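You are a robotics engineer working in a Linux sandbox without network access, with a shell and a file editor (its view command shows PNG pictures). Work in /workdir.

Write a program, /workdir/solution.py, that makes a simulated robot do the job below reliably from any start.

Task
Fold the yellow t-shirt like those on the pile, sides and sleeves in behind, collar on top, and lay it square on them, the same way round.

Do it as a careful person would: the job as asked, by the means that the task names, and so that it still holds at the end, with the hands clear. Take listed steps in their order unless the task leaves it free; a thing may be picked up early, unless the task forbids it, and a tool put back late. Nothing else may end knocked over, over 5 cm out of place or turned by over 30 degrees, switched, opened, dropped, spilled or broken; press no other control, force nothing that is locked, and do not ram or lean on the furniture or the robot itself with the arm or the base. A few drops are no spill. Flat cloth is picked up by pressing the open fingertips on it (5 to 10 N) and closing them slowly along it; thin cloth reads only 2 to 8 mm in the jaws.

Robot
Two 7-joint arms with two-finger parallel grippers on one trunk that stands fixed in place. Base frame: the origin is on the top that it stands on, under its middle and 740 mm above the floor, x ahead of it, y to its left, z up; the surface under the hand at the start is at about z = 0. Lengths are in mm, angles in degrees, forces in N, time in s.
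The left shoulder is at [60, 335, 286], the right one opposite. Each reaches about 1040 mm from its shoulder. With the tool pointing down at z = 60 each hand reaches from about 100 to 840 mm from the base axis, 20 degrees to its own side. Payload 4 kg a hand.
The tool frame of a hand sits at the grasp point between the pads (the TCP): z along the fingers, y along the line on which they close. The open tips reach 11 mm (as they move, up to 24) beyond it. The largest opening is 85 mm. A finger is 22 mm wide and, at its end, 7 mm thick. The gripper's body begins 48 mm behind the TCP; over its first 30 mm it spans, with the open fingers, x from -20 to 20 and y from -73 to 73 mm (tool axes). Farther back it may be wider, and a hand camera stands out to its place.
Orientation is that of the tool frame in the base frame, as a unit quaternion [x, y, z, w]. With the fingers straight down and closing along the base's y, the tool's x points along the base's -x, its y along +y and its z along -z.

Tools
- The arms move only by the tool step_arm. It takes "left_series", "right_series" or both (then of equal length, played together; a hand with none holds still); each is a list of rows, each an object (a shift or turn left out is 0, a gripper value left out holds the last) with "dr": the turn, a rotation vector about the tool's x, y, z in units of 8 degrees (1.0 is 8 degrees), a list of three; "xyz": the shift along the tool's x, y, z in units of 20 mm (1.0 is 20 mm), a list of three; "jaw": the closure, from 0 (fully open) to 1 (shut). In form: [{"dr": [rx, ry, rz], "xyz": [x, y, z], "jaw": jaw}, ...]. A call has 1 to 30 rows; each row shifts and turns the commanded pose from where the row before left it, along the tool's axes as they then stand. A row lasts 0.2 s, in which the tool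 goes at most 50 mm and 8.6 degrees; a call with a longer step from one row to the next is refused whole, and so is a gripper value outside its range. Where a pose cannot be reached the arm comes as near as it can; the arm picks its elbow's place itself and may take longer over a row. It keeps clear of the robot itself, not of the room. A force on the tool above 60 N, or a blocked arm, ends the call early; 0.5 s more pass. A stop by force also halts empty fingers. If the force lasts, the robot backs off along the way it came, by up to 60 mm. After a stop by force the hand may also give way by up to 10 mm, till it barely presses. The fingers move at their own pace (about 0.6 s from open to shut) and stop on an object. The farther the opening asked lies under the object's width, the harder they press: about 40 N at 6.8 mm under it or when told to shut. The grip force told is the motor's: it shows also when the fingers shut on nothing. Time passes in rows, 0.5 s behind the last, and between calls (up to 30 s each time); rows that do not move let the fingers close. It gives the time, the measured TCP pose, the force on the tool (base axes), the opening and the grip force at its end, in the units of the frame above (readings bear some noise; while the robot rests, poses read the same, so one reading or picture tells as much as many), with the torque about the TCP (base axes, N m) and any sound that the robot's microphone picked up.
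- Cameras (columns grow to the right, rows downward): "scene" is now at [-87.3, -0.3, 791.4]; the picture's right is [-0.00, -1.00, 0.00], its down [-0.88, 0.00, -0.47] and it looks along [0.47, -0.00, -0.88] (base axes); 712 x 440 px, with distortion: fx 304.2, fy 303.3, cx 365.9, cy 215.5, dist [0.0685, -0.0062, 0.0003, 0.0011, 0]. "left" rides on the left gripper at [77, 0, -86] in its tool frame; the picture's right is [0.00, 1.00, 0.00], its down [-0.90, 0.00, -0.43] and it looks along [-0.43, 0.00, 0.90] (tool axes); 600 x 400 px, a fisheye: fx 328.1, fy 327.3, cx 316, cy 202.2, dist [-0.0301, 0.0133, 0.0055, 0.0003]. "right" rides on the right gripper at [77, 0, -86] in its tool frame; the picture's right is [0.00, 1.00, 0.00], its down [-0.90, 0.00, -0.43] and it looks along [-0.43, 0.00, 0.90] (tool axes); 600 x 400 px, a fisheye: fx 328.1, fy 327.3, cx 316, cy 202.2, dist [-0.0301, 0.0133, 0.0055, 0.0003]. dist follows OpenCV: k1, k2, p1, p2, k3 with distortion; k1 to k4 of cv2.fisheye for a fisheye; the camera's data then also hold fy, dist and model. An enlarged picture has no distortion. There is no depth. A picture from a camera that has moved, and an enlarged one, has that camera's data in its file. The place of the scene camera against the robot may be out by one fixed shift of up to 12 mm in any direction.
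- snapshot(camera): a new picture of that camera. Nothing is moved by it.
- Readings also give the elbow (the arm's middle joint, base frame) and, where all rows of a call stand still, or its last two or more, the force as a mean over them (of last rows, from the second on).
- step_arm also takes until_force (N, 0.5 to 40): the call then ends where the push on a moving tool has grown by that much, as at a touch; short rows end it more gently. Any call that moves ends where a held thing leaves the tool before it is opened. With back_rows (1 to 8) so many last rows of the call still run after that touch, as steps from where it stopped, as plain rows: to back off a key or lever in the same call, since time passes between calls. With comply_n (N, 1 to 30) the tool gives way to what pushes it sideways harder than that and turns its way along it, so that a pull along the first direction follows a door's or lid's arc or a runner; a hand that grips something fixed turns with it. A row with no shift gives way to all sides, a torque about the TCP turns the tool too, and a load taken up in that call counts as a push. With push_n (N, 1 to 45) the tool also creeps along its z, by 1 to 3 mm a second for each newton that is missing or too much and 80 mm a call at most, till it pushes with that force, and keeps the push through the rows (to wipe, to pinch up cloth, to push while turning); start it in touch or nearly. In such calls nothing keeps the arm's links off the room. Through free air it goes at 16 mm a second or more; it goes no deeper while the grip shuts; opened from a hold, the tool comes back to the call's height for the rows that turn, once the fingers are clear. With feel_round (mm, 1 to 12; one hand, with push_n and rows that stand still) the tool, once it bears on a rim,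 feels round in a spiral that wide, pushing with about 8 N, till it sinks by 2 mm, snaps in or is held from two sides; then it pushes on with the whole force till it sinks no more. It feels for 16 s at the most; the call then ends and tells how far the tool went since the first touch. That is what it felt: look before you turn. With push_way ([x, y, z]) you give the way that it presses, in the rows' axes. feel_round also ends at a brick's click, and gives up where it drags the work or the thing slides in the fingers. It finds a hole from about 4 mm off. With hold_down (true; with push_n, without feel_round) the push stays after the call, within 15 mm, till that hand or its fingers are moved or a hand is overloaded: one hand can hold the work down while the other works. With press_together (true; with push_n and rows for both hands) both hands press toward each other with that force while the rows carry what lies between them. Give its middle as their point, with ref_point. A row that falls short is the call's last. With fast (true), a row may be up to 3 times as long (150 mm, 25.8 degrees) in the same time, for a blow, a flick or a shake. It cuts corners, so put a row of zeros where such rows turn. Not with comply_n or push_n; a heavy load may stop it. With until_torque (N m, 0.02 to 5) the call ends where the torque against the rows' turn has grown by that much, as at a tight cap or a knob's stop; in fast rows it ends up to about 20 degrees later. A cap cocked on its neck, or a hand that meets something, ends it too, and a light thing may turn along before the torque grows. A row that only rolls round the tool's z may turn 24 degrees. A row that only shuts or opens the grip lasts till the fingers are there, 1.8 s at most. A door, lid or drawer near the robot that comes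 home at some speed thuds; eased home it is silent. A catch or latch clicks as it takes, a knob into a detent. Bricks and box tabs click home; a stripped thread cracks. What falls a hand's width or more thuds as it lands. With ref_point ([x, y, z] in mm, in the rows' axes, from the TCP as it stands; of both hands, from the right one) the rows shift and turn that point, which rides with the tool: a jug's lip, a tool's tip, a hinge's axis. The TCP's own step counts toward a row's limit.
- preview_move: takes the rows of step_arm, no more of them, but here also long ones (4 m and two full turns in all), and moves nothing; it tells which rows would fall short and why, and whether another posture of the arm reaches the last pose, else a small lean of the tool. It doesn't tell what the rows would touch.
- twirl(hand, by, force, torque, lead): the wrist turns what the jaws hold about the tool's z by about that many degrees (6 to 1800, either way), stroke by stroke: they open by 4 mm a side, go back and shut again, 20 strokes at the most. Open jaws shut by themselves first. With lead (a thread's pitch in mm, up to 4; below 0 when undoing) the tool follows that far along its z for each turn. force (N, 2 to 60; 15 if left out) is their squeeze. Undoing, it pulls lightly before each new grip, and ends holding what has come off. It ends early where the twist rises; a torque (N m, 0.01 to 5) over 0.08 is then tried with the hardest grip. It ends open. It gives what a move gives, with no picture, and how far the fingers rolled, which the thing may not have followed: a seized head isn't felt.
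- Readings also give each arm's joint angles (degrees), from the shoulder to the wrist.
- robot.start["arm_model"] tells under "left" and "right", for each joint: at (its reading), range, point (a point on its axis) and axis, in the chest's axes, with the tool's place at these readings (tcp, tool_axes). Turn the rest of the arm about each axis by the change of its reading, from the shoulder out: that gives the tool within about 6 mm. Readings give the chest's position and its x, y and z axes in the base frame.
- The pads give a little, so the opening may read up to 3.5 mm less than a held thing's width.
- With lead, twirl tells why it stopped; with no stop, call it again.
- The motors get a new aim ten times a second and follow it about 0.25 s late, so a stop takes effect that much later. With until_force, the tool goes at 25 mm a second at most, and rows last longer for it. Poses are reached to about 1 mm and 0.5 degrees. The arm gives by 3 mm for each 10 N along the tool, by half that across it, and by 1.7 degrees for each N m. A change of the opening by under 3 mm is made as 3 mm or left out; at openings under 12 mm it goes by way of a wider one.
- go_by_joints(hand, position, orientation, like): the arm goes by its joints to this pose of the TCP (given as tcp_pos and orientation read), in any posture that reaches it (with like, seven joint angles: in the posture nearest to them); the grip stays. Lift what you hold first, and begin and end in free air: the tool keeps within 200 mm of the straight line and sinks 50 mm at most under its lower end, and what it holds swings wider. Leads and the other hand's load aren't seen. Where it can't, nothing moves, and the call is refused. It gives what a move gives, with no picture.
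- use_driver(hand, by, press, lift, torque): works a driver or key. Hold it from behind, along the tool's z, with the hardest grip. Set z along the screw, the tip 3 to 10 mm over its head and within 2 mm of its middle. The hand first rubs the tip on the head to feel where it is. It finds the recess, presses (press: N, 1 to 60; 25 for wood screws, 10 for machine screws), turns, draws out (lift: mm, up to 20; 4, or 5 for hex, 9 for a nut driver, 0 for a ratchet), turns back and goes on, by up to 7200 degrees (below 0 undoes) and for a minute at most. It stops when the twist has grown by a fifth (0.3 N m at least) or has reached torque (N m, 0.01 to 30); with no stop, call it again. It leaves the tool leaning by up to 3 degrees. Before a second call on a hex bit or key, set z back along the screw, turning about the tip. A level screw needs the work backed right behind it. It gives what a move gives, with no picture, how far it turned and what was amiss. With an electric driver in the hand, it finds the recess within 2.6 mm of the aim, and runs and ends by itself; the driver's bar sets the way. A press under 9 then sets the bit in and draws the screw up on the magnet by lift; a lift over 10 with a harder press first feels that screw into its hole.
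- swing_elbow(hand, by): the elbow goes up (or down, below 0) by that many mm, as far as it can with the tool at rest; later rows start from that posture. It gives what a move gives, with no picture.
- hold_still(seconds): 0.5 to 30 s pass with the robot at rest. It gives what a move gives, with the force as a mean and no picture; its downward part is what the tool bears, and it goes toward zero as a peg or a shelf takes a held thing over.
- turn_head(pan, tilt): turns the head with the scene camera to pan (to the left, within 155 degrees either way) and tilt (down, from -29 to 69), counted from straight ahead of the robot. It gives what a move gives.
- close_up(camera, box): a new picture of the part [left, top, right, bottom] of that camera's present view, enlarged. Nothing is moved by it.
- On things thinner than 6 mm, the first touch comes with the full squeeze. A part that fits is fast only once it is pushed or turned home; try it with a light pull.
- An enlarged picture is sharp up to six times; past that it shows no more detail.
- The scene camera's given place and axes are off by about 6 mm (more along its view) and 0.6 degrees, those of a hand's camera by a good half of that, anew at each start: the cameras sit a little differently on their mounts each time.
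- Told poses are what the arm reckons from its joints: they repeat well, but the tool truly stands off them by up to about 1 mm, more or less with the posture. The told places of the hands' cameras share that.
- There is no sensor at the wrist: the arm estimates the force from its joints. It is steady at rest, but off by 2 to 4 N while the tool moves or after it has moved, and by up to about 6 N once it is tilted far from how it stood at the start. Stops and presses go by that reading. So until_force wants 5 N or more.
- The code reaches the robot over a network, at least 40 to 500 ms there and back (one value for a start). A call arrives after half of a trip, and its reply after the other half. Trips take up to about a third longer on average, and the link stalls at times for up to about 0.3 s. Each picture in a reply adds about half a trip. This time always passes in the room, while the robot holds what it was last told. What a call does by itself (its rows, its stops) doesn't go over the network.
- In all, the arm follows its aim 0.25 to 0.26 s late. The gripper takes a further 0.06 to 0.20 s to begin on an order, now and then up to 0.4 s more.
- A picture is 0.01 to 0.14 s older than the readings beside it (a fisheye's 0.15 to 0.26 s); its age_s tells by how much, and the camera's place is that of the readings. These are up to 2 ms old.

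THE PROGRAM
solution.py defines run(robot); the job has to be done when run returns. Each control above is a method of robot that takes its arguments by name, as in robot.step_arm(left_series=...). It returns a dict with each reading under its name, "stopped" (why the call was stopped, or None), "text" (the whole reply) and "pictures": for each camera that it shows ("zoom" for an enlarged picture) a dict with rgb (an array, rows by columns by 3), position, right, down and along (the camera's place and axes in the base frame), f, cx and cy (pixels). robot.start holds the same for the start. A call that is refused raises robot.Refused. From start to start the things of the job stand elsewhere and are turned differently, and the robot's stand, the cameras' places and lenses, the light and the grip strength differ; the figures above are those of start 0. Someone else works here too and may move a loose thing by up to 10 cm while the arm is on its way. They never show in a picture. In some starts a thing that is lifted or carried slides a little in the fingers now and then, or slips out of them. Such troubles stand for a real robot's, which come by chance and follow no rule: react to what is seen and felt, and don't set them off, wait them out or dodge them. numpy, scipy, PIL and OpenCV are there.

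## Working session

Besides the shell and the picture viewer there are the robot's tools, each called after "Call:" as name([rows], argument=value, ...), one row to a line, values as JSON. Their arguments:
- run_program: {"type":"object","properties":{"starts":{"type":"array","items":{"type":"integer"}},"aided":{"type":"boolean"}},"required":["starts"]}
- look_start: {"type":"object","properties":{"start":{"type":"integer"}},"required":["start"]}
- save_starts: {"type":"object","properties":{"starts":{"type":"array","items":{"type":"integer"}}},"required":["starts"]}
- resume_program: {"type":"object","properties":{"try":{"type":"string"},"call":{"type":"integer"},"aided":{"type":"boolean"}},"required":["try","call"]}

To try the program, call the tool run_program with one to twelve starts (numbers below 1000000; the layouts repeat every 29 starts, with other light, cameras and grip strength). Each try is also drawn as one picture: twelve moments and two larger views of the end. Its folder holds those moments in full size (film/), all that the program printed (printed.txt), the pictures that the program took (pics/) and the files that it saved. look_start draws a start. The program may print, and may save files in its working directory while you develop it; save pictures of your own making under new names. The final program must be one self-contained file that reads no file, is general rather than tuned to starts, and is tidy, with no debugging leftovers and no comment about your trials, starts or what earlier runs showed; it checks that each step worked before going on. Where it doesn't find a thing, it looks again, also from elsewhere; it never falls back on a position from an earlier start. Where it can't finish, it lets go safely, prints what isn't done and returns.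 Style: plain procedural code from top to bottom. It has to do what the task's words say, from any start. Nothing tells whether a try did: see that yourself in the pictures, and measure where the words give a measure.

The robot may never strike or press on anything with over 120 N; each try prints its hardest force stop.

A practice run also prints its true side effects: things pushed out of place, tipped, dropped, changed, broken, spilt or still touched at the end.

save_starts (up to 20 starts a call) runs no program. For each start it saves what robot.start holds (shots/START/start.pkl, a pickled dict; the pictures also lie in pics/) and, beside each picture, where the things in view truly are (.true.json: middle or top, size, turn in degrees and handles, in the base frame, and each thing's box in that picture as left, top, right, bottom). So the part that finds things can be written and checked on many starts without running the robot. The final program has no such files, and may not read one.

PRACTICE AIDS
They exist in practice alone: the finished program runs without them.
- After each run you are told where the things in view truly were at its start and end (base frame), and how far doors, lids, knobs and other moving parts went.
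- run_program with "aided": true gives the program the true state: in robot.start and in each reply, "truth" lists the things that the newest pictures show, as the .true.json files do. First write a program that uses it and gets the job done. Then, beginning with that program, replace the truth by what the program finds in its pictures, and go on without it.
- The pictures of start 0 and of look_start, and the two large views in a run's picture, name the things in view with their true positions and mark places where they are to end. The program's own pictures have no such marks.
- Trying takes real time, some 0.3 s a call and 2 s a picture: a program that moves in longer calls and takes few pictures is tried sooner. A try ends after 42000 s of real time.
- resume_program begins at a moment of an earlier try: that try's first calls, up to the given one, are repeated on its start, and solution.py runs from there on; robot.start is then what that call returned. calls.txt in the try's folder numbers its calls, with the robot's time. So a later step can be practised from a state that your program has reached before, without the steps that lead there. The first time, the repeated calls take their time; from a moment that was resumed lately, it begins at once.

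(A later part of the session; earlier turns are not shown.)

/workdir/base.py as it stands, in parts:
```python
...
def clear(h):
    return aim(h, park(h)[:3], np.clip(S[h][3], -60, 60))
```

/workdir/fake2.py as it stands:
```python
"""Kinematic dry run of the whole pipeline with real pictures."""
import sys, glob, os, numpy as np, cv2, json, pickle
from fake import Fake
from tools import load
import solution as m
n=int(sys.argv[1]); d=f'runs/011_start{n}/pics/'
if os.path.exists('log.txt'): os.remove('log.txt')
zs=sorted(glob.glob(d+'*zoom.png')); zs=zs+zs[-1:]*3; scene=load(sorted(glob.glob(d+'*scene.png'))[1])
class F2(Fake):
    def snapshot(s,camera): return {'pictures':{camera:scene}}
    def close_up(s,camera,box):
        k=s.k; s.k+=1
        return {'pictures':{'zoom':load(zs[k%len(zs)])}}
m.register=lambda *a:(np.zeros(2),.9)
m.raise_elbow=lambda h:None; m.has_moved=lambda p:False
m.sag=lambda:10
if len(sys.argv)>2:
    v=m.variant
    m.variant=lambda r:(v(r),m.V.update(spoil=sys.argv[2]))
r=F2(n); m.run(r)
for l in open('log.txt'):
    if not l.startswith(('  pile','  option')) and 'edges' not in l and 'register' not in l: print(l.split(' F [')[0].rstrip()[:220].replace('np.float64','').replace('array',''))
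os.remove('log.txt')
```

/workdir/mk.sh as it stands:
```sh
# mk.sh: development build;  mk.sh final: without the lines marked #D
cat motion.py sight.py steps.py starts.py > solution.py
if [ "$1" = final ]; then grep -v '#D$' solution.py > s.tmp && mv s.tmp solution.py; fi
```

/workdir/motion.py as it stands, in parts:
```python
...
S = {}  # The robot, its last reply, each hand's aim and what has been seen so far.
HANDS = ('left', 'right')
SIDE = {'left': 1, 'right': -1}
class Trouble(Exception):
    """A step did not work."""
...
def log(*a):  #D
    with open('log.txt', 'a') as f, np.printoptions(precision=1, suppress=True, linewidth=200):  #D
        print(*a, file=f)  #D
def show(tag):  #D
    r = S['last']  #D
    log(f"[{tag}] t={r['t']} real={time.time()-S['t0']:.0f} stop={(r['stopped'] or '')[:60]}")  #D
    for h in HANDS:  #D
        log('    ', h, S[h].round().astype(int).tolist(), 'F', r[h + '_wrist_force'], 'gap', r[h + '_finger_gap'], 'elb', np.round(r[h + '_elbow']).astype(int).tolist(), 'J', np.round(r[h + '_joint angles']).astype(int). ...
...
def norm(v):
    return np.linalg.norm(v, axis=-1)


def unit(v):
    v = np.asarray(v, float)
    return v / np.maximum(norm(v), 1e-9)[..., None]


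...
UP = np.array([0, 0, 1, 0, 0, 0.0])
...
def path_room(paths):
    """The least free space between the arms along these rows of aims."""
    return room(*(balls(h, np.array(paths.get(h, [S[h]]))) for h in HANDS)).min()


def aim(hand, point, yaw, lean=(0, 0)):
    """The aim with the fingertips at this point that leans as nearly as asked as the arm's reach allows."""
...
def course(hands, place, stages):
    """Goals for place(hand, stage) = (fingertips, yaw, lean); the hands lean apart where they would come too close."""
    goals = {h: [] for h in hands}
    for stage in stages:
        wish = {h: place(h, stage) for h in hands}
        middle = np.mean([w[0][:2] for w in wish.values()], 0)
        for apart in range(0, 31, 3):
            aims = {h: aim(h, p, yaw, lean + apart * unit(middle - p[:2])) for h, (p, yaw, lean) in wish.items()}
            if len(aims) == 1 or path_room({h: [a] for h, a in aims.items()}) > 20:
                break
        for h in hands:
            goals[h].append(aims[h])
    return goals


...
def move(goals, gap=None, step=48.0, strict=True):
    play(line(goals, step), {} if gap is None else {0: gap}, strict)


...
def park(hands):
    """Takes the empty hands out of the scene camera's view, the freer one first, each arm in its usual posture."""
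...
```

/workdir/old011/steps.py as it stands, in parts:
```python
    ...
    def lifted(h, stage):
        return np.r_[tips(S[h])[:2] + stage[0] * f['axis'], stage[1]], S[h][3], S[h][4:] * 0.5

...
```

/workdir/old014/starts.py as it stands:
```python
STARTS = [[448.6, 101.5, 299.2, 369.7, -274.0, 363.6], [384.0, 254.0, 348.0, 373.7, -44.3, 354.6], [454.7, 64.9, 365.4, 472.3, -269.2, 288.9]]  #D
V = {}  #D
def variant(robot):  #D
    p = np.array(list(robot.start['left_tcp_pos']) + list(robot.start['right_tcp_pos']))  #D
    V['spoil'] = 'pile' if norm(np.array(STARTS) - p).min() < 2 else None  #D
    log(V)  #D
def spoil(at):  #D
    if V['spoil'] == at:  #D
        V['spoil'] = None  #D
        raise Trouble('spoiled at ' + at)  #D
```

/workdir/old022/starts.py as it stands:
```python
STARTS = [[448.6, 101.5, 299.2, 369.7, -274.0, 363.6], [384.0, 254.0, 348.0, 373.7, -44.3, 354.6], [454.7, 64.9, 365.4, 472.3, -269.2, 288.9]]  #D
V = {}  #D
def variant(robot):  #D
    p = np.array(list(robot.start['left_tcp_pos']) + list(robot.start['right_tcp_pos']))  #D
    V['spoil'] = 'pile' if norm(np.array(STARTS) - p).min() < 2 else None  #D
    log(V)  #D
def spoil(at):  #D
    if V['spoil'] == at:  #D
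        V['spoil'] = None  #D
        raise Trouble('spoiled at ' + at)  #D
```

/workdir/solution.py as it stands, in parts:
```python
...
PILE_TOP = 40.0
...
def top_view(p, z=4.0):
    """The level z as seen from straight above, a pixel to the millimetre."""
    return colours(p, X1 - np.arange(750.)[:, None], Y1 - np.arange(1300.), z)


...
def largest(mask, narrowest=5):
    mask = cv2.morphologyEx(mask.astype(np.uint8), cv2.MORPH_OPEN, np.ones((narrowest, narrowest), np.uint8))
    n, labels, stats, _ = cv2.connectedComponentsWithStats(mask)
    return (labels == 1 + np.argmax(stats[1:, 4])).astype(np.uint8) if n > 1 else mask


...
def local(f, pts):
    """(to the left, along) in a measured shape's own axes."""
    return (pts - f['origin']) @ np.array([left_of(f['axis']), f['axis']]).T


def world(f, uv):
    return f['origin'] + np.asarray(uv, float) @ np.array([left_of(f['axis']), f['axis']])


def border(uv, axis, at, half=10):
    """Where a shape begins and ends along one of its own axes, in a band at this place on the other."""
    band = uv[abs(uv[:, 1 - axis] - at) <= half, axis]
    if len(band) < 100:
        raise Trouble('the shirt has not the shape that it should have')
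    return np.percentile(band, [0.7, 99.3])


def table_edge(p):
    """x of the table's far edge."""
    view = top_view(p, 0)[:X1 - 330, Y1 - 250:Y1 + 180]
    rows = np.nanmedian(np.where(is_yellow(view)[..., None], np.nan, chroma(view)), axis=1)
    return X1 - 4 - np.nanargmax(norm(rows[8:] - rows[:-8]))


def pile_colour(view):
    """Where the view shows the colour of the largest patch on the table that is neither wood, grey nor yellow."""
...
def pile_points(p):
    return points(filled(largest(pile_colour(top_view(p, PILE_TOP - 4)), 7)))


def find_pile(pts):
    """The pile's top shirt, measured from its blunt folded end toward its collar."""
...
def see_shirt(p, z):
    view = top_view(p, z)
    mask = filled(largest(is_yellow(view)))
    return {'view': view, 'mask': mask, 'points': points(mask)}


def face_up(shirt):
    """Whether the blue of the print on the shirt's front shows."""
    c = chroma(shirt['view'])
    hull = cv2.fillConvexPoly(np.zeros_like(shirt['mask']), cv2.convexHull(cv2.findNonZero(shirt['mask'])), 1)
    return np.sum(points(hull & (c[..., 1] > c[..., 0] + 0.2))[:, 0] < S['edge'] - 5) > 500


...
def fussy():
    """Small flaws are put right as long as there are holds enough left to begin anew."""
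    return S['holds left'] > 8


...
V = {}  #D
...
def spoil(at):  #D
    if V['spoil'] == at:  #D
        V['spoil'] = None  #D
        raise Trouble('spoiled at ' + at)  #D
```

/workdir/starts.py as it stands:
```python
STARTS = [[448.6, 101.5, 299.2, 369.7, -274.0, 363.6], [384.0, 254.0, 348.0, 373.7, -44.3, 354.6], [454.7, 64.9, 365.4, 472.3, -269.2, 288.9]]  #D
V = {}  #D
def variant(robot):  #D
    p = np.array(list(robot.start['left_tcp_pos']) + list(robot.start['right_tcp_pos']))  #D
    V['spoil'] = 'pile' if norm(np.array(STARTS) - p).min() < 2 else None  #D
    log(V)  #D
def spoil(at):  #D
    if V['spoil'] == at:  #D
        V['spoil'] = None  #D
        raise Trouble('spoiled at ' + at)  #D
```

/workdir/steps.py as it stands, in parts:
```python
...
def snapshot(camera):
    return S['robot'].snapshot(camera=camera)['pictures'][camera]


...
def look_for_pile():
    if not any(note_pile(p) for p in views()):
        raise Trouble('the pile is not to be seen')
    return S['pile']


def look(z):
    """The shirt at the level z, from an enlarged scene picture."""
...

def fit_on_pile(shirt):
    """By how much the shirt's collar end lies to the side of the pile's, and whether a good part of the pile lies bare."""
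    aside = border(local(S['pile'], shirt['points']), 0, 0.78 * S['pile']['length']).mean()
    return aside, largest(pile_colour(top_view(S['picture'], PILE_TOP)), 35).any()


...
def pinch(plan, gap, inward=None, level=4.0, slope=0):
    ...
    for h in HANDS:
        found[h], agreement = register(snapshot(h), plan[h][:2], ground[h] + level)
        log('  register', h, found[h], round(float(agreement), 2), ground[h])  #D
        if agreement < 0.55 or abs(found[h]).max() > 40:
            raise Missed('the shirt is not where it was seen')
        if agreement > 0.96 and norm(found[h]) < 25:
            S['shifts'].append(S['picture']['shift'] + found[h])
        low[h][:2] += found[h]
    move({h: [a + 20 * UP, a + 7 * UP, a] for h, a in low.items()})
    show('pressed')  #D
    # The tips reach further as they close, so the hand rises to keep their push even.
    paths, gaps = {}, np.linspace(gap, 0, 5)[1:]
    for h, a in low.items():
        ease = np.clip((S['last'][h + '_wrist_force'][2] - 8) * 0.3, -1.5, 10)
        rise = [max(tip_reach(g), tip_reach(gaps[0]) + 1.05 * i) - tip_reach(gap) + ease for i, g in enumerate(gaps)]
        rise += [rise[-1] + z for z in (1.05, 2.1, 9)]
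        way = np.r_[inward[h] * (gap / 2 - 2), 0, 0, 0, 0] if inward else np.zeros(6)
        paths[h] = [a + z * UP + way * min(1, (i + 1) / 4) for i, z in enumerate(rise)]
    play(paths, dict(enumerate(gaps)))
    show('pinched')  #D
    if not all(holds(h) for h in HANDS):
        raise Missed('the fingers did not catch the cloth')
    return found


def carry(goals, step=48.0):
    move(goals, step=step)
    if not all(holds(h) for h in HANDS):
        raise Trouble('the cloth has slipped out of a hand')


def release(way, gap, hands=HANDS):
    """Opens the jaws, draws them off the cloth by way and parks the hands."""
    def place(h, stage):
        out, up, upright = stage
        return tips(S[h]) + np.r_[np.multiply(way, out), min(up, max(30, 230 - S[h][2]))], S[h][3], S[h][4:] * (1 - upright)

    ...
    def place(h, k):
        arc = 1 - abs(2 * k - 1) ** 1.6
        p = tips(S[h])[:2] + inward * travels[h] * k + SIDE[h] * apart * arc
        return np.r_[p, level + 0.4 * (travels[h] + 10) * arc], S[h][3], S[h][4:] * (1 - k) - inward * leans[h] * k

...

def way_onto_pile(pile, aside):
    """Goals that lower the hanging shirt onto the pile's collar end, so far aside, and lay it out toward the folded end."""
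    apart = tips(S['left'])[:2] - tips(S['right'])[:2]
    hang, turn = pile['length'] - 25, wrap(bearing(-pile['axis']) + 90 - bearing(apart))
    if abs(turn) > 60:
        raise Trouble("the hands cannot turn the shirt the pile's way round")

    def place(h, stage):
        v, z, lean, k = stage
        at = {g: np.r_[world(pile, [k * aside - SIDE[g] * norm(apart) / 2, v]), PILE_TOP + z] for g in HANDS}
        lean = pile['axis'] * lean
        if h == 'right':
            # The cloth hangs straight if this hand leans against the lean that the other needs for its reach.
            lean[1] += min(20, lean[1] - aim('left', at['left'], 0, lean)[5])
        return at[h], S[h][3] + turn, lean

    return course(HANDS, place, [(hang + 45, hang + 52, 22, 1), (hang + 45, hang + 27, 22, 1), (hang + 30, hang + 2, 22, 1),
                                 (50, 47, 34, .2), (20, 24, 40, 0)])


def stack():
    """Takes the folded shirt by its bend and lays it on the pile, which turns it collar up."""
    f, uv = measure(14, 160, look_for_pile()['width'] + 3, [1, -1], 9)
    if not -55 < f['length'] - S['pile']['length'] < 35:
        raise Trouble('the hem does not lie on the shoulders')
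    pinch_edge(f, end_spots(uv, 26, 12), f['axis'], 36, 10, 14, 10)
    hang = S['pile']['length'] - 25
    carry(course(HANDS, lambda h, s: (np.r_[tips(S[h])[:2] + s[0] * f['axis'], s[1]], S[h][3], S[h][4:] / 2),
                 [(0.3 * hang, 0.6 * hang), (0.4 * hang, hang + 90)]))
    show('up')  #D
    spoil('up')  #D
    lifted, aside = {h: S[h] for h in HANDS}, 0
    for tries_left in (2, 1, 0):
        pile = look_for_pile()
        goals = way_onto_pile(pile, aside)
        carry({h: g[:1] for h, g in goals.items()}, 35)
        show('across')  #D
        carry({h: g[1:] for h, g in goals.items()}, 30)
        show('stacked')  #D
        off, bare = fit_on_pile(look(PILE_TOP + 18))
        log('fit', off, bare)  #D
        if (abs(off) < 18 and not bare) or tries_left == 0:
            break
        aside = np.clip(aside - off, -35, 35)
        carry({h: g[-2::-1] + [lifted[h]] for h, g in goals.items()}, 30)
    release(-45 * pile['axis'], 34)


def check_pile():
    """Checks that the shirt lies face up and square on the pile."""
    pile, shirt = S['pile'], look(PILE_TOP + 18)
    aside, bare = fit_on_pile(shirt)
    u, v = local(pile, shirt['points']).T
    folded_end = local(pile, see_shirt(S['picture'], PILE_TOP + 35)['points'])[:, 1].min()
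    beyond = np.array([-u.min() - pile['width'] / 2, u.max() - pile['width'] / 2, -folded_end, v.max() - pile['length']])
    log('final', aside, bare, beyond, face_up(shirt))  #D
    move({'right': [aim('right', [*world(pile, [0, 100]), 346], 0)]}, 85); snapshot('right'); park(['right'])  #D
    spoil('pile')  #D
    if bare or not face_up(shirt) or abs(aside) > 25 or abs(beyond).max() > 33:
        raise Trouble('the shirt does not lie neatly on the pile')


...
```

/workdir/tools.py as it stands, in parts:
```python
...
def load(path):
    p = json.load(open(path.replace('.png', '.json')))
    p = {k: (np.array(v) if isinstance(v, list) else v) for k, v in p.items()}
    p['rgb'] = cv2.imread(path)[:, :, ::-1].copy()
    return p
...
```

```bash
cd /workdir; python - <<'E'
import re
def sub(path, old, new):
    s=open(path).read(); assert s.count(old)==1,(path,old,s.count(old)); open(path,'w').write(s.replace(old,new))
sub('motion.py','''    """Goals for place(hand, stage) = (fingertips, yaw, lean); the hands lean apart where they would come too close."""
    goals = {h: [] for h in hands}
    for stage in stages:
        wish = {h: place(h, stage) for h in hands}
        middle = np.mean([w[0][:2] for w in wish.values()], 0)
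        for apart in range(0, 31, 3):
            aims = {h: aim(h, p, yaw, lean + apart * unit(middle - p[:2])) for h, (p, yaw, lean) in wish.items()}
            if len(aims) == 1 or path_room({h: [a] for h, a in aims.items()}) > 20:
                break
        for h in hands:
            goals[h].append(aims[h])
    return goals
''','''    """Goals for place(hand, stage) = (fingertips, yaw, lean). Where the arms come too close, the hands lean apart or less."""
    changes = [(apart, 1) for apart in range(0, 31, 3)] + [(0, share) for share in (.9, .8, .7, .6, .5)]
    goals = {h: [] for h in hands}
    for stage in stages:
        wish = {h: place(h, stage) for h in hands}
        middle, tried = np.mean([w[0][:2] for w in wish.values()], 0), {}
        for apart, share in changes:
            aims = {h: aim(h, p, yaw, share * lean + apart * unit(middle - p[:2])) for h, (p, yaw, lean) in wish.items()}
            tried[path_room({h: [a] for h, a in aims.items()})] = aims
            if len(aims) == 1 or max(tried) > 20:
                break
        if share < 1: log('  LESS LEAN', share, round(max(tried)), round(list(tried)[min(10, len(tried) - 1)]))  #D
        for h in hands:
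            goals[h].append(tried[max(tried)][h])
    return goals
''')
sub('steps.py','''def fit_on_pile(shirt):
    """By how much the shirt's collar end lies to the side of the pile's, and whether a good part of the pile lies bare."""
    aside = border(local(S['pile'], shirt['points']), 0, 0.78 * S['pile']['length']).mean()
    return aside, largest(pile_colour(top_view(S['picture'], PILE_TOP)), 35).any()
''','''def fit_on_pile(limit):
    """By how much the shirt lies off its place, in the pile's axes, and whether it lies neatly: face up, covering the pile,
    in its middle and with no edge seen further than limit from the pile's."""
    pile, shirt = S['pile'], look(PILE_TOP + 18)
    uv = local(pile, shirt['points'])
    folded_end = local(pile, see_shirt(S['picture'], PILE_TOP + 35)['points'])[:, 1].min()
    beyond = np.r_[uv.max(0) - [pile['width'] / 2, pile['length']], -uv[:, 0].min() - pile['width'] / 2, -folded_end]
    off = np.array([border(uv, 0, 0.78 * pile['length']).mean(), beyond[1] / 2 - 9])
    bare = largest(pile_colour(top_view(S['picture'], PILE_TOP)), 35).any()
    log('fit', off, 'left, collar, right, bend', beyond, 'bare', bare, 'face up', face_up(shirt))  #D
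    return off, face_up(shirt) and not bare and abs(off[0]) < limit - 15 and abs(beyond).max() < limit
''')
sub('steps.py','''    move({h: [a + 20 * UP, a + 7 * UP, a] for h, a in low.items()})
    show('pressed')  #D
    # The tips reach further as they close, so the hand rises to keep their push even.
    paths, gaps = {}, np.linspace(gap, 0, 5)[1:]
    for h, a in low.items():
''','''    # Cloth that lies on the pile may be many layers thick, so there the hand stops short and feels its way down.
    move({h: [a + (ground[h] + z) * UP for z in (20, 7, 0)] for h, a in low.items()})
    for h in HANDS:
        for z in np.arange(ground[h] - 4, -1, -4):
            if S['last'][h + '_wrist_force'][2] < 8:
                move({h: [low[h] + z * UP]})
    show('pressed')  #D
    # The tips reach further as they close, so the hand rises to keep their push even.
    paths, gaps = {}, np.linspace(gap, 0, 5)[1:]
    for h in HANDS:
''')
sub('steps.py','''        paths[h] = [a + z * UP + way * min(1, (i + 1) / 4) for i, z in enumerate(rise)]''','''        paths[h] = [S[h] + z * UP + way * min(1, (i + 1) / 4) for i, z in enumerate(rise)]''')
sub('steps.py','''def way_onto_pile(pile, aside):
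    """Goals that lower the hanging shirt onto the pile's collar end, so far aside, and lay it out toward the folded end."""''','''def way_onto_pile(pile, offset):
    """Goals that lower the hanging shirt onto the pile's collar end, with this offset, and lay it out toward the folded end."""''')
sub('steps.py','''world(pile, [k * aside - SIDE[g] * norm(apart) / 2, v])''','''world(pile, [k * offset[0] - SIDE[g] * norm(apart) / 2, v + offset[1]])''')
sub('steps.py','''    """Takes the folded shirt by its bend and lays it on the pile, which turns it collar up."""''','''    """Takes the folded shirt by its bend and lays it on the pile, which turns it collar up.
    Where it does not lie neatly, it is lifted off again before the hands let go."""''')
sub('steps.py','''    lifted, aside = {h: S[h] for h in HANDS}, 0
    for tries_left in (2, 1, 0):
        pile = look_for_pile()
        goals = way_onto_pile(pile, aside)
''','''    lifted, offset = {h: S[h] for h in HANDS}, np.zeros(2)
    for tries_left in (2, 1, 0):
        pile = look_for_pile()
        goals = way_onto_pile(pile, offset)
''')
sub('steps.py','''        off, bare = fit_on_pile(look(PILE_TOP + 18))
        log('fit', off, bare)  #D
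        if (abs(off) < 18 and not bare) or tries_left == 0:
            break
        aside = np.clip(aside - off, -35, 35)
        carry({h: g[-2::-1] + [lifted[h]] for h, g in goals.items()}, 30)
    release(-45 * pile['axis'], 34)
''','''        off, neat = fit_on_pile(33)
        if V['spoil'] == 'fit': neat = False; V['spoil'] = V['spoil'] if tries_left else None  #D
        if neat or (tries_left == 0 and not fussy()):
            release(-45 * pile['axis'], 34)
            return
        offset = np.clip(offset - off, [-35, -14], [35, 14])
        carry({h: g[-2::-1] + [lifted[h]] for h, g in goals.items()}, 30)
    raise Trouble('the shirt, as it is folded, does not fit the pile')
''')
s=open('steps.py').read()
a=s.index('def check_pile():'); b=s.index('STEPS = ')
s=s[:a]+'''def check_pile():
    neat = fit_on_pile(40)[1]
    move({'right': [aim('right', [*world(S['pile'], [0, 100]), 346], 0)]}, 85); snapshot('right'); park(['right'])  #D
    spoil('pile')  #D
    if not neat:
        raise Trouble('the shirt does not lie neatly on the pile')


'''+s[b:]
open('steps.py','w').write(s)
E
sh mk.sh; for n in 18 19 20; do python fake2.py $n 2>&1 | grep -E 'LESS|TIGHT|fit|Done|Trouble|Error|Not done' | cut -c1-200; done; ls runs | grep 011 | tr '\n' ' '
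cat > t24.py <<'E'
import sys,re
from tools import *
import solution as m
m.log=lambda *a:None
np.set_printoptions(precision=0,suppress=True,linewidth=200)
for d in sorted(glob.glob('runs/02[02]_start*')):
    if '1007' in d: continue
    zs=sorted(glob.glob(d+'/pics/*_zoom.png')); sc=sorted(glob.glob(d+'/pics/*_scene.png'))
    cases=[(zs[-2],zs[-1])]
    if '1015' in d: cases=[(d+'/pics/123_zoom.png',d+'/pics/128_zoom.png')]
    for a,b in cases:
        m.S.clear(); m.S['pile sizes']=[]; p0=load(sc[1]); m.S['edge']=m.table_edge(p0); m.S['pile']=m.find_pile(m.pile_points(p0)); m.S['pile sizes']=[1]
        out=[]
        for z,lim in ((a,33),(b,40)):
            m.S['picture']=load(z); m.look=lambda lv:m.see_shirt(m.S['picture'],lv)
            out.append(m.fit_on_pile(lim))
        print(d[5:],out)
E
python t24.py
```

```text
Done: the yellow shirt lies folded on the pile, collar up.
fit [4.1 6.7] left, collar, right, bend [10.9 31.4  1.8  6.9] bare False face up True
fit [4.1 6.7] left, collar, right, bend [10.9 31.4  1.8  6.9] bare False face up True
IndexError: list index out of range
IndexError: list index out of range
011_start0 011_start1 011_start12 011_start15 011_start18 011_start2 011_start22 011_start3 011_start4 011_start5 011_start7 011_start9 020_start1011 020_start1000 [(array([-6., -6.]), np.True_), (array([-6., -6.]), np.True_)]
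020_start1001 [(array([-3., -0.]), np.True_), (array([-2., -0.]), np.True_)]
020_start1002 [(array([ 6., -0.]), np.True_), (array([7., 0.]), np.True_)]
020_start1003 [(array([-5.,  0.]), np.True_), (array([-5.,  0.]), np.True_)]
020_start1004 [(array([2., 1.]), np.True_), (array([2., 2.]), np.True_)]
020_start1005 [(array([ 2., -8.]), np.True_), (array([ 3., -8.]), np.True_)]
020_start1006 [(array([ 0., -6.]), np.True_), (array([-0., -5.]), np.True_)]
020_start1008 [(array([ 2., -2.]), np.True_), (array([ 2., -2.]), np.True_)]
020_start1009 [(array([1., 1.]), np.True_), (array([1., 1.]), np.True_)]
020_start1010 [(array([3., 0.]), np.True_), (array([ 2., -0.]), np.True_)]
020_start1011 [(array([3., 3.]), np.True_), (array([3., 4.]), np.True_)]
022_start1012 [(array([-8., -7.]), np.True_), (array([-8., -6.]), np.True_)]
022_start1013 [(array([10.,  2.]), np.True_), (array([11.,  3.]), np.True_)]
022_start1014 [(array([-8.,  3.]), np.True_), (array([-8.,  2.]), np.True_)]
022_start1015 [(array([-1., 11.]), np.False_), (array([-1., 11.]), np.False_)]
022_start1016 [(array([-7.,  1.]), np.True_), (array([-7.,  1.]), np.True_)]
022_start1017 [(array([-2., -4.]), np.True_), (array([-1., -3.]), np.True_)]
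022_start1018 [(array([-1.,  1.]), np.True_), (array([-0.,  1.]), np.True_)]
022_start1019 [(array([-8., -4.]), np.True_), (array([-7., -4.]), np.True_)]
022_start1020 [(array([ 1., -6.]), np.True_), (array([ 0., -6.]), np.True_)]
022_start1021 [(array([ 4., -0.]), np.True_), (array([ 5., -0.]), np.True_)]
022_start1022 [(array([-2., -3.]), np.True_), (array([-2., -3.]), np.True_)]
022_start1036 [(array([ 2., -0.]), np.True_), (array([ 2., -0.]), np.True_)]
```

```bash
cd /workdir; python - <<'E'
import json
sp={1016:'pile',1019:'pile',1022:'pile',1020:'fit',1012:'fit'}
rows=[([round(v,1) for v in json.load(open(f'runs/022_start{n}/pics/000_left.json'))['position']],k) for n,k in sp.items()]
print(rows)
open('starts.py','w').write(f'''STARTS = {rows}  #D
V = {{}}  #D
def variant(robot):  #D
    p = np.array(robot.start['pictures']['left']['position'])  #D
    V['spoil'] = next((k for q, k in STARTS if norm(p - q) < 1), None)  #D
    log(V)  #D
def spoil(at):  #D
    if V['spoil'] == at:  #D
        V['spoil'] = None  #D
        raise Trouble('spoiled at ' + at)  #D
''')
E
sh mk.sh; cat fake.py | head -50; for n in 18 22 5; do python fake2.py $n 2>&1 | grep -E 'LESS|TIGHT|fit|Done|Trouble|Error|Not done' | cut -c1-200 | head; done; python fake2.py 18 fit 2>&1 | tail -60 | cut -c1-160 | grep -vE '^     '
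```

```text
[([367.1, 314.6, 392.6], 'pile'), ([461.7, 76.6, 401.2], 'pile'), ([358.7, 393.3, 441.1], 'pile'), ([325.9, 221.1, 448.4], 'fit'), ([291.7, 79.5, 410.1], 'fit')]
"""Dry run of solution.py's motion with a perfect kinematic stand-in (no cloth), to catch coding errors."""
import pickle, sys, json, numpy as np, importlib, glob
from scipy.spatial.transform import Rotation as Rot
from tools import load
class Fake:
    class Refused(Exception): pass
    def __init__(s, n=0, zooms=None):
        s.start = pickle.load(open(f'shots/{n}/start.pkl','rb'))
        s.start['truth'] = json.load(open(f'shots/{n}/pics/000_scene.true.json'))['things']
        s.r = dict(s.start); s.z = zooms or []; s.k = 0
    def turn_head(s, **k): return dict(s.r)
    def hold_still(s, **k): return dict(s.r)
    def swing_elbow(s, **k): return dict(s.r)
    def go_by_joints(s, hand, position, orientation, like=None):
        s.r[hand+'_tcp_pos']=position; s.r[hand+'_orientation']=orientation; return dict(s.r)
    def snapshot(s, camera): return {'pictures': s.start['pictures']}
    def close_up(s, camera, box):
        if not s.z: return {'pictures': {'zoom': s.start['pictures']['scene']}}
        p = load(s.z[min(s.k, len(s.z)-1)]); s.k += 1
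        return {'pictures': {'zoom': p}}
    def step_arm(s, left_series=None, right_series=None, fast=False, **k):
        json.dumps([left_series, right_series])
        if left_series and right_series: assert len(left_series)==len(right_series)
        for h, rows in (('left', left_series), ('right', right_series)):
            if not rows: continue
            assert len(rows) <= 30
            p, r = np.array(s.r[h+'_tcp_pos'], float), Rot.from_quat(s.r[h+'_orientation'])
            for w in rows:
                d, a = np.array(w.get('xyz', [0,0,0]))*20, np.array(w.get('dr', [0,0,0]))*8
                m = 3 if fast else 1
                assert np.linalg.norm(d) <= 50*m and np.linalg.norm(a) <= 8.6*m, (d, a)
                p = p + r.apply(d); r = r*Rot.from_rotvec(np.radians(a))
                if 'jaw' in w: s.r[h+'_finger_gap'] = max(4, 85*(1-w['jaw']))
            s.r[h+'_tcp_pos'], s.r[h+'_orientation'] = p.tolist(), r.as_quat().tolist()
        s.r['t'] = round(s.r['t'] + .7 + .2*len(left_series or right_series), 1)
        return dict(s.r)
if __name__ == '__main__':
    import solution
    solution.run(Fake(int(sys.argv[1]), sorted(glob.glob(sys.argv[2])) if len(sys.argv) > 2 else None))
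Done: the yellow shirt lies folded on the pile, collar up.
fit [4.1 6.7] left, collar, right, bend [10.9 31.4  1.8  6.9] bare False face up True
fit [4.1 6.7] left, collar, right, bend [10.9 31.4  1.8  6.9] bare False face up True
Trouble in laying it on the pile: the shirt, as it is folded, does not fit the pile
Trouble in laying it on the pile: the shirt, as it is folded, does not fit the pile
Trouble in laying it on the pile: the shirt, as it is folded, does not fit the pile
Trouble in laying it on the pile: the shirt, as it is folded, does not fit the pile
Done: the yellow shirt lies folded on the pile, collar up.
  LESS LEAN 0.7 29 13
  LESS LEAN 0.7 20 1
fit [1.9 9. ] left, collar, right, bend [ 9.7 35.9 12.1  8.5] bare False face up True
fit [1.9 9. ] left, collar, right, bend [ 9.7 35.9 12.1  8.5] bare False face up True
fit [1.9 9. ] left, collar, right, bend [ 9.7 35.9 12.1  8.5] bare False face up True
Trouble in laying it on the pile: the shirt, as it is folded, does not fit the pile
Trouble in laying it on the pile: the shirt, as it is folded, does not fit the pile
Trouble in laying it on the pile: the shirt, as it is folded, does not fit the pile
Trouble in laying it on the pile: the shirt, as it is folded, does not fit the pile
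Done: the yellow shirt lies folded on the pile, collar up.
fit [14.7  9.8] left, collar, right, bend [16.4 37.6 -3.8  3.9] bare False face up True
fit [14.7  9.8] left, collar, right, bend [16.4 37.6 -3.8  3.9] bare False face up True
fit [14.7  9.8] left, collar, right, bend [16.4 37.6 -3.8  3.9] bare False face up True
TROUBLE the shirt, as it is folded, does not fit the pile
fit [14.7  9.8] left, collar, right, bend [16.4 37.6 -3.8  3.9] bare False face up True
[pinched] t=239.6 real=11 stop=
[over] t=242.3 real=12 stop=
[clear] t=244.6 real=12 stop=
measure {'origin': ([133. , -18.3]), 'axis': ([1., 0.]), 'width': (239.31413166532303), 'length': (408.00162192195506)} wanted 235 bulge 3 [[-117.0, 116.0], [-1
edge {'left': ([-108.2,   51.8]), 'right': ([-180.2,  338.2])} {'left': ([ 189.4, -124.2,   25. ,    2.4,   -0. ,   -0. ]), 'right': ([ 478.6, -184. ,   25. ,  
[pressed] t=249.0 real=12 stop=
[pinched] t=251.1 real=12 stop=
[over] t=253.8 real=12 stop=
[clear] t=256.1 real=12 stop=
measure {'origin': ([131.,   9.]), 'axis': ([1. , 0.1]), 'width': (178.0804320845955), 'length': (411.74502244956744)} wanted 172 bulge 5 [[-86.0, 87.0], [-90.0
edge {'right': ((-66.73957323913643), (16.574771916472056)), 'left': ((66.57688885383804), (13.9252382966572))} {'left': ([139.3,  76.5,  25. ,  94.7,  -0. ,   
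[pressed] t=260.7 real=12 stop=
[pinched] t=262.8 real=12 stop=
[over] t=266.3 real=12 stop=
bend 231.77681255154147 {'left': (39.43065261058041), 'right': (34.73669768808742)}
[clear] t=269.7 real=12 stop=
measure {'origin': ([337.6,  19. ]), 'axis': ([1. , 0.1]), 'width': (184.9583345053865), 'length': (204.07875194119174)} wanted 182 bulge 2 [[-93.0, 91.0], [-92
edge {'right': ((-66.571283821082), (14.589084706344742)), 'left': ((65.24061821834897), (18.161729648177946))} {'left': ([346.1,  86.1,  25. , -81.7,   1.4,  -
[pressed] t=274.1 real=13 stop=
[pinched] t=276.2 real=13 stop=
[up] t=278.3 real=13 stop=
[across] t=282.2 real=13 stop=
[stacked] t=285.3 real=13 stop=
fit [4.1 6.7] left, collar, right, bend [10.9 31.4  1.8  6.9] bare False face up True
[clear] t=287.6 real=14 stop=
fit [4.1 6.7] left, collar, right, bend [10.9 31.4  1.8  6.9] bare False face up True
```

Call:
run_program(starts=[1015,1018,1009,1035,1037,1039,1040,1016,1019,1022,1020,1012], aided=false)

```text
start 1015: the program ran to its end; ended at 220 s after 112 calls; force stops 0; side effects: none; picture: runs/023_start1015/film.png
truly, at the start (base frame, mm): yellow t-shirt middle [316.0, -20.0, 26.0], its own corners (two of the hem, then the upper outer ends) [[299.0, -13.0, 1.0], [329.0, -72.0, 1.0], [348.0, -110.0, 5.0], [255.0, 57.0, 1.0]], the middle of its top edge [309.0, -135.0, 1.0], 24% lying open; folded red t-shirt middle [345.0, -381.0, 31.0], turned 91.0 degrees; folded teal t-shirt middle [335.0, -385.0, 10.0], turned 89.0 degrees
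truly, at the end (base frame, mm): yellow t-shirt middle [351.0, -388.0, 58.0], its own corners (two of the hem, then the upper outer ends) [[275.0, -408.0, 48.0], [268.0, -352.0, 48.0], [306.0, -381.0, 53.0], [283.0, -457.0, 57.0]], the middle of its top edge [233.0, -385.0, 43.0], 27% lying open; folded red t-shirt middle [345.0, -381.0, 31.0], turned 91.0 degrees; folded teal t-shirt middle [335.0, -385.0, 10.0], turned 89.0 degrees
Done: the yellow shirt lies folded on the pile, collar up.

start 1018: the program ran to its end; ended at 252 s after 113 calls; force stops 0; side effects: none; picture: runs/023_start1018/film.png
truly, at the start (base frame, mm): yellow t-shirt middle [279.0, 152.0, 26.0], its own corners (two of the hem, then the upper outer ends) [[263.0, 162.0, 1.0], [285.0, 99.0, 1.0], [300.0, 60.0, 5.0], [228.0, 237.0, 1.0]], the middle of its top edge [258.0, 39.0, 1.0], 24% lying open; folded red t-shirt middle [345.0, -281.0, 31.0], turned 91.0 degrees; folded teal t-shirt middle [335.0, -285.0, 10.0], turned 89.0 degrees
truly, at the end (base frame, mm): yellow t-shirt middle [358.0, -285.0, 57.0], its own corners (two of the hem, then the upper outer ends) [[289.0, -333.0, 47.0], [279.0, -246.0, 44.0], [293.0, -244.0, 53.0], [297.0, -336.0, 52.0]], the middle of its top edge [236.0, -272.0, 43.0], 28% lying open; folded red t-shirt middle [345.0, -281.0, 31.0], turned 91.0 degrees; folded teal t-shirt middle [335.0, -285.0, 10.0], turned 89.0 degrees
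Done: the yellow shirt lies folded on the pile, collar up.

start 1009: the program ran to its end; ended at 248 s after 114 calls; force stops 0; side effects: none; picture: runs/023_start1009/film.png
truly, at the start (base frame, mm): yellow t-shirt middle [218.0, 89.0, 26.0], its own corners (two of the hem, then the upper outer ends) [[200.0, 94.0, 1.0], [240.0, 40.0, 1.0], [265.0, 7.0, 5.0], [145.0, 155.0, 1.0]], the middle of its top edge [231.0, -25.0, 1.0], 24% lying open; folded red t-shirt middle [345.0, -331.0, 31.0], turned 91.0 degrees; folded teal t-shirt middle [335.0, -335.0, 10.0], turned 89.0 degrees
truly, at the end (base frame, mm): yellow t-shirt middle [351.0, -328.0, 55.0], its own corners (two of the hem, then the upper outer ends) [[273.0, -392.0, 49.0], [259.0, -287.0, 48.0], [282.0, -270.0, 53.0], [312.0, -343.0, 51.0]], the middle of its top edge [233.0, -326.0, 43.0], 30% lying open; folded red t-shirt middle [345.0, -331.0, 31.0], turned 91.0 degrees; folded teal t-shirt middle [335.0, -335.0, 10.0], turned 89.0 degrees
Done: the yellow shirt lies folded on the pile, collar up.

start 1035: the program ran to its end; ended at 277 s after 113 calls; force stops 0; side effects: none; picture: runs/023_start1035/film.png
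truly, at the start (base frame, mm): yellow t-shirt middle [216.0, -42.0, 26.0], its own corners (two of the hem, then the upper outer ends) [[197.0, -38.0, 1.0], [239.0, -90.0, 1.0], [265.0, -123.0, 5.0], [140.0, 22.0, 1.0]], the middle of its top edge [232.0, -156.0, 1.0], 24% lying open; folded red t-shirt middle [345.0, -381.0, 31.0], turned 91.0 degrees; folded teal t-shirt middle [335.0, -385.0, 10.0], turned 89.0 degrees
truly, at the end (base frame, mm): yellow t-shirt middle [361.0, -386.0, 58.0], its own corners (two of the hem, then the upper outer ends) [[296.0, -399.0, 44.0], [275.0, -356.0, 47.0], [307.0, -345.0, 58.0], [307.0, -458.0, 51.0]], the middle of its top edge [238.0, -372.0, 43.0], 27% lying open; folded red t-shirt middle [345.0, -381.0, 31.0], turned 91.0 degrees; folded teal t-shirt middle [335.0, -385.0, 10.0], turned 89.0 degrees
Done: the yellow shirt lies folded on the pile, collar up.

start 1037: the program ran to its end; ended at 324 s after 144 calls; force stops 0; side effects: none; picture: runs/023_start1037/film.png
truly, at the start (base frame, mm): yellow t-shirt middle [273.0, 94.0, 26.0], its own corners (two of the hem, then the upper outer ends) [[258.0, 106.0, 1.0], [271.0, 40.0, 1.0], [279.0, -1.0, 5.0], [236.0, 185.0, 1.0]], the middle of its top edge [234.0, -15.0, 1.0], 24% lying open; folded red t-shirt middle [345.0, -281.0, 31.0], turned 91.0 degrees; folded teal t-shirt middle [335.0, -285.0, 10.0], turned 89.0 degrees
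truly, at the end (base frame, mm): yellow t-shirt middle [356.0, -285.0, 57.0], its own corners (two of the hem, then the upper outer ends) [[280.0, -302.0, 52.0], [275.0, -263.0, 45.0], [315.0, -224.0, 56.0], [293.0, -335.0, 54.0]], the middle of its top edge [237.0, -274.0, 43.0], 27% lying open; folded red t-shirt middle [345.0, -281.0, 31.0], turned 91.0 degrees; folded teal t-shirt middle [335.0, -285.0, 10.0], turned 89.0 degrees
Done: the yellow shirt lies folded on the pile, collar up.

start 1039: the program ran to its end; ended at 269 s after 126 calls; force stops 0; side effects: none; picture: runs/023_start1039/film.png
truly, at the start (base frame, mm): yellow t-shirt middle [247.0, 50.0, 26.0], its own corners (two of the hem, then the upper outer ends) [[230.0, 56.0, 1.0], [265.0, -1.0, 1.0], [287.0, -36.0, 5.0], [180.0, 122.0, 1.0]], the middle of its top edge [250.0, -65.0, 1.0], 24% lying open; folded red t-shirt middle [345.0, -381.0, 31.0], turned 91.0 degrees; folded teal t-shirt middle [335.0, -385.0, 10.0], turned 89.0 degrees
truly, at the end (base frame, mm): yellow t-shirt middle [354.0, -379.0, 57.0], its own corners (two of the hem, then the upper outer ends) [[271.0, -405.0, 46.0], [283.0, -360.0, 48.0], [310.0, -339.0, 54.0], [289.0, -426.0, 58.0]], the middle of its top edge [233.0, -369.0, 43.0], 27% lying open; folded red t-shirt middle [345.0, -381.0, 31.0], turned 91.0 degrees; folded teal t-shirt middle [335.0, -385.0, 10.0], turned 89.0 degrees
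Done: the yellow shirt lies folded on the pile, collar up.

start 1040: the program ran to its end; ended at 294 s after 142 calls; force stops 0; side effects: none; picture: runs/023_start1040/film.png
truly, at the start (base frame, mm): yellow t-shirt middle [206.0, 112.0, 26.0], its own corners (two of the hem, then the upper outer ends) [[187.0, 116.0, 1.0], [229.0, 64.0, 1.0], [255.0, 31.0, 5.0], [130.0, 176.0, 1.0]], the middle of its top edge [222.0, -2.0, 1.0], 24% lying open; folded red t-shirt middle [295.0, -331.0, 31.0], turned 91.0 degrees; folded teal t-shirt middle [285.0, -335.0, 10.0], turned 89.0 degrees
truly, at the end (base frame, mm): yellow t-shirt middle [309.0, -332.0, 57.0], its own corners (two of the hem, then the upper outer ends) [[241.0, -395.0, 51.0], [240.0, -292.0, 50.0], [254.0, -295.0, 55.0], [254.0, -404.0, 60.0]], the middle of its top edge [189.0, -321.0, 43.0], 29% lying open; folded red t-shirt middle [295.0, -331.0, 31.0], turned 91.0 degrees; folded teal t-shirt middle [285.0, -335.0, 10.0], turned 89.0 degrees
Done: the yellow shirt lies folded on the pile, collar up.

start 1016: the program ran to its end; ended at 618 s after 326 calls; force stops 0; side effects: none; picture: runs/023_start1016/film.png
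truly, at the start (base frame, mm): yellow t-shirt middle [212.0, 24.0, 26.0], its own corners (two of the hem, then the upper outer ends) [[193.0, 25.0, 1.0], [243.0, -19.0, 1.0], [275.0, -47.0, 5.0], [127.0, 74.0, 1.0]], the middle of its top edge [248.0, -85.0, 1.0], 24% lying open; folded red t-shirt middle [345.0, -331.0, 31.0], turned 91.0 degrees; folded teal t-shirt middle [335.0, -335.0, 10.0], turned 89.0 degrees
truly, at the end (base frame, mm): yellow t-shirt middle [342.0, -304.0, 56.0], its own corners (two of the hem, then the upper outer ends) [[264.0, -352.0, 54.0], [266.0, -256.0, 52.0], [299.0, -249.0, 54.0], [293.0, -297.0, 48.0]], the middle of its top edge [226.0, -279.0, 43.0], 29% lying open; folded red t-shirt middle [331.0, -308.0, 31.0], turned 86.0 degrees; folded teal t-shirt middle [324.0, -322.0, 10.0], turned 87.0 degrees
Trouble in confirming that it lies neatly there: spoiled at pile
Trouble in spreading the shirt out: stopped in row 7 (right hand): the held thing left the tool; the commanded pose is now the measured one
Done: the yellow shirt lies folded on the pile, collar up.

start 1019: the program ran to its end; ended at 489 s after 245 calls; force stops 0; side effects: none; picture: runs/023_start1019/film.png
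truly, at the start (base frame, mm): yellow t-shirt middle [191.0, -75.0, 26.0], its own corners (two of the hem, then the upper outer ends) [[172.0, -71.0, 1.0], [214.0, -123.0, 1.0], [241.0, -156.0, 5.0], [115.0, -12.0, 1.0]], the middle of its top edge [207.0, -189.0, 1.0], 24% lying open; folded red t-shirt middle [295.0, -431.0, 31.0], turned 91.0 degrees; folded teal t-shirt middle [285.0, -435.0, 10.0], turned 89.0 degrees
truly, at the end (base frame, mm): yellow t-shirt middle [306.0, -419.0, 58.0], its own corners (two of the hem, then the upper outer ends) [[218.0, -486.0, 47.0], [248.0, -407.0, 49.0], [260.0, -372.0, 55.0], [244.0, -467.0, 53.0]], the middle of its top edge [187.0, -410.0, 46.0], 27% lying open; folded red t-shirt middle [289.0, -422.0, 31.0], turned 91.0 degrees; folded teal t-shirt middle [280.0, -428.0, 10.0], turned 88.0 degrees
Trouble in confirming that it lies neatly there: spoiled at pile
Done: the yellow shirt lies folded on the pile, collar up.

start 1022: the program ran to its end; ended at 1219 s after 514 calls; force stops 0; side effects: none; picture: runs/023_start1022/film.png
truly, at the start (base frame, mm): yellow t-shirt middle [305.0, 137.0, 26.0], its own corners (two of the hem, then the upper outer ends) [[287.0, 143.0, 1.0], [322.0, 86.0, 1.0], [344.0, 51.0, 5.0], [237.0, 209.0, 1.0]], the middle of its top edge [307.0, 22.0, 1.0], 24% lying open; folded red t-shirt middle [345.0, -281.0, 31.0], turned 91.0 degrees; folded teal t-shirt middle [335.0, -285.0, 10.0], turned 89.0 degrees
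truly, at the end (base frame, mm): yellow t-shirt middle [341.0, -274.0, 55.0], its own corners (two of the hem, then the upper outer ends) [[257.0, -290.0, 49.0], [256.0, -231.0, 48.0], [289.0, -221.0, 55.0], [268.0, -312.0, 56.0]], the middle of its top edge [227.0, -247.0, 43.0], 28% lying open; folded red t-shirt middle [334.0, -274.0, 31.0], turned 84.0 degrees; folded teal t-shirt middle [326.0, -277.0, 10.0], turned 85.0 degrees
Trouble in folding its right side in: the last fold does not lie as it should
Trouble in confirming that it lies neatly there: spoiled at pile
Trouble in spreading the shirt out: the fingers did not catch the cloth
Trouble in spreading the shirt out: the fingers did not catch the cloth
Done: the yellow shirt lies folded on the pile, collar up.

start 1020: the program ran to its end; ended at 1320 s after 538 calls; force stops 0; side effects: none; picture: runs/023_start1020/film.png
truly, at the start (base frame, mm): yellow t-shirt middle [238.0, -9.0, 26.0], its own corners (two of the hem, then the upper outer ends) [[223.0, 3.0, 1.0], [236.0, -63.0, 1.0], [244.0, -104.0, 5.0], [200.0, 82.0, 1.0]], the middle of its top edge [199.0, -118.0, 1.0], 23% lying open; folded red t-shirt middle [345.0, -381.0, 31.0], turned 91.0 degrees; folded teal t-shirt middle [335.0, -385.0, 10.0], turned 89.0 degrees
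truly, at the end (base frame, mm): yellow t-shirt middle [366.0, -378.0, 57.0], its own corners (two of the hem, then the upper outer ends) [[275.0, -403.0, 49.0], [272.0, -338.0, 48.0], [323.0, -337.0, 53.0], [311.0, -423.0, 62.0]], the middle of its top edge [243.0, -358.0, 43.0], 28% lying open; folded red t-shirt middle [345.0, -381.0, 31.0], turned 91.0 degrees; folded teal t-shirt middle [335.0, -385.0, 10.0], turned 89.0 degrees
Trouble in laying it on the pile: the last fold does not lie as it should
Trouble in spreading the shirt out: the fingers did not catch the cloth
Trouble in spreading the shirt out: the fingers did not catch the cloth
Trouble in laying it on the pile: the shirt, as it is folded, does not fit the pile
Done: the yellow shirt lies folded on the pile, collar up.

start 1012: the program ran to its end; ended at 692 s after 306 calls; force stops 0; side effects: none; picture: runs/023_start1012/film.png
truly, at the start (base frame, mm): yellow t-shirt middle [192.0, -84.0, 26.0], its own corners (two of the hem, then the upper outer ends) [[173.0, -81.0, 1.0], [218.0, -130.0, 1.0], [247.0, -161.0, 5.0], [112.0, -26.0, 1.0]], the middle of its top edge [216.0, -196.0, 1.0], 24% lying open; folded red t-shirt middle [295.0, -431.0, 31.0], turned 91.0 degrees; folded teal t-shirt middle [285.0, -435.0, 10.0], turned 89.0 degrees
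truly, at the end (base frame, mm): yellow t-shirt middle [316.0, -433.0, 56.0], its own corners (two of the hem, then the upper outer ends) [[230.0, -446.0, 46.0], [231.0, -406.0, 52.0], [285.0, -372.0, 60.0], [256.0, -476.0, 55.0]], the middle of its top edge [197.0, -414.0, 43.0], 27% lying open; folded red t-shirt middle [295.0, -431.0, 31.0], turned 91.0 degrees; folded teal t-shirt middle [285.0, -435.0, 10.0], turned 89.0 degrees
Trouble in laying it on the pile: the shirt, as it is folded, does not fit the pile
Trouble in spreading the shirt out: the fingers did not catch the cloth
Done: the yellow shirt lies folded on the pile, collar up.
```

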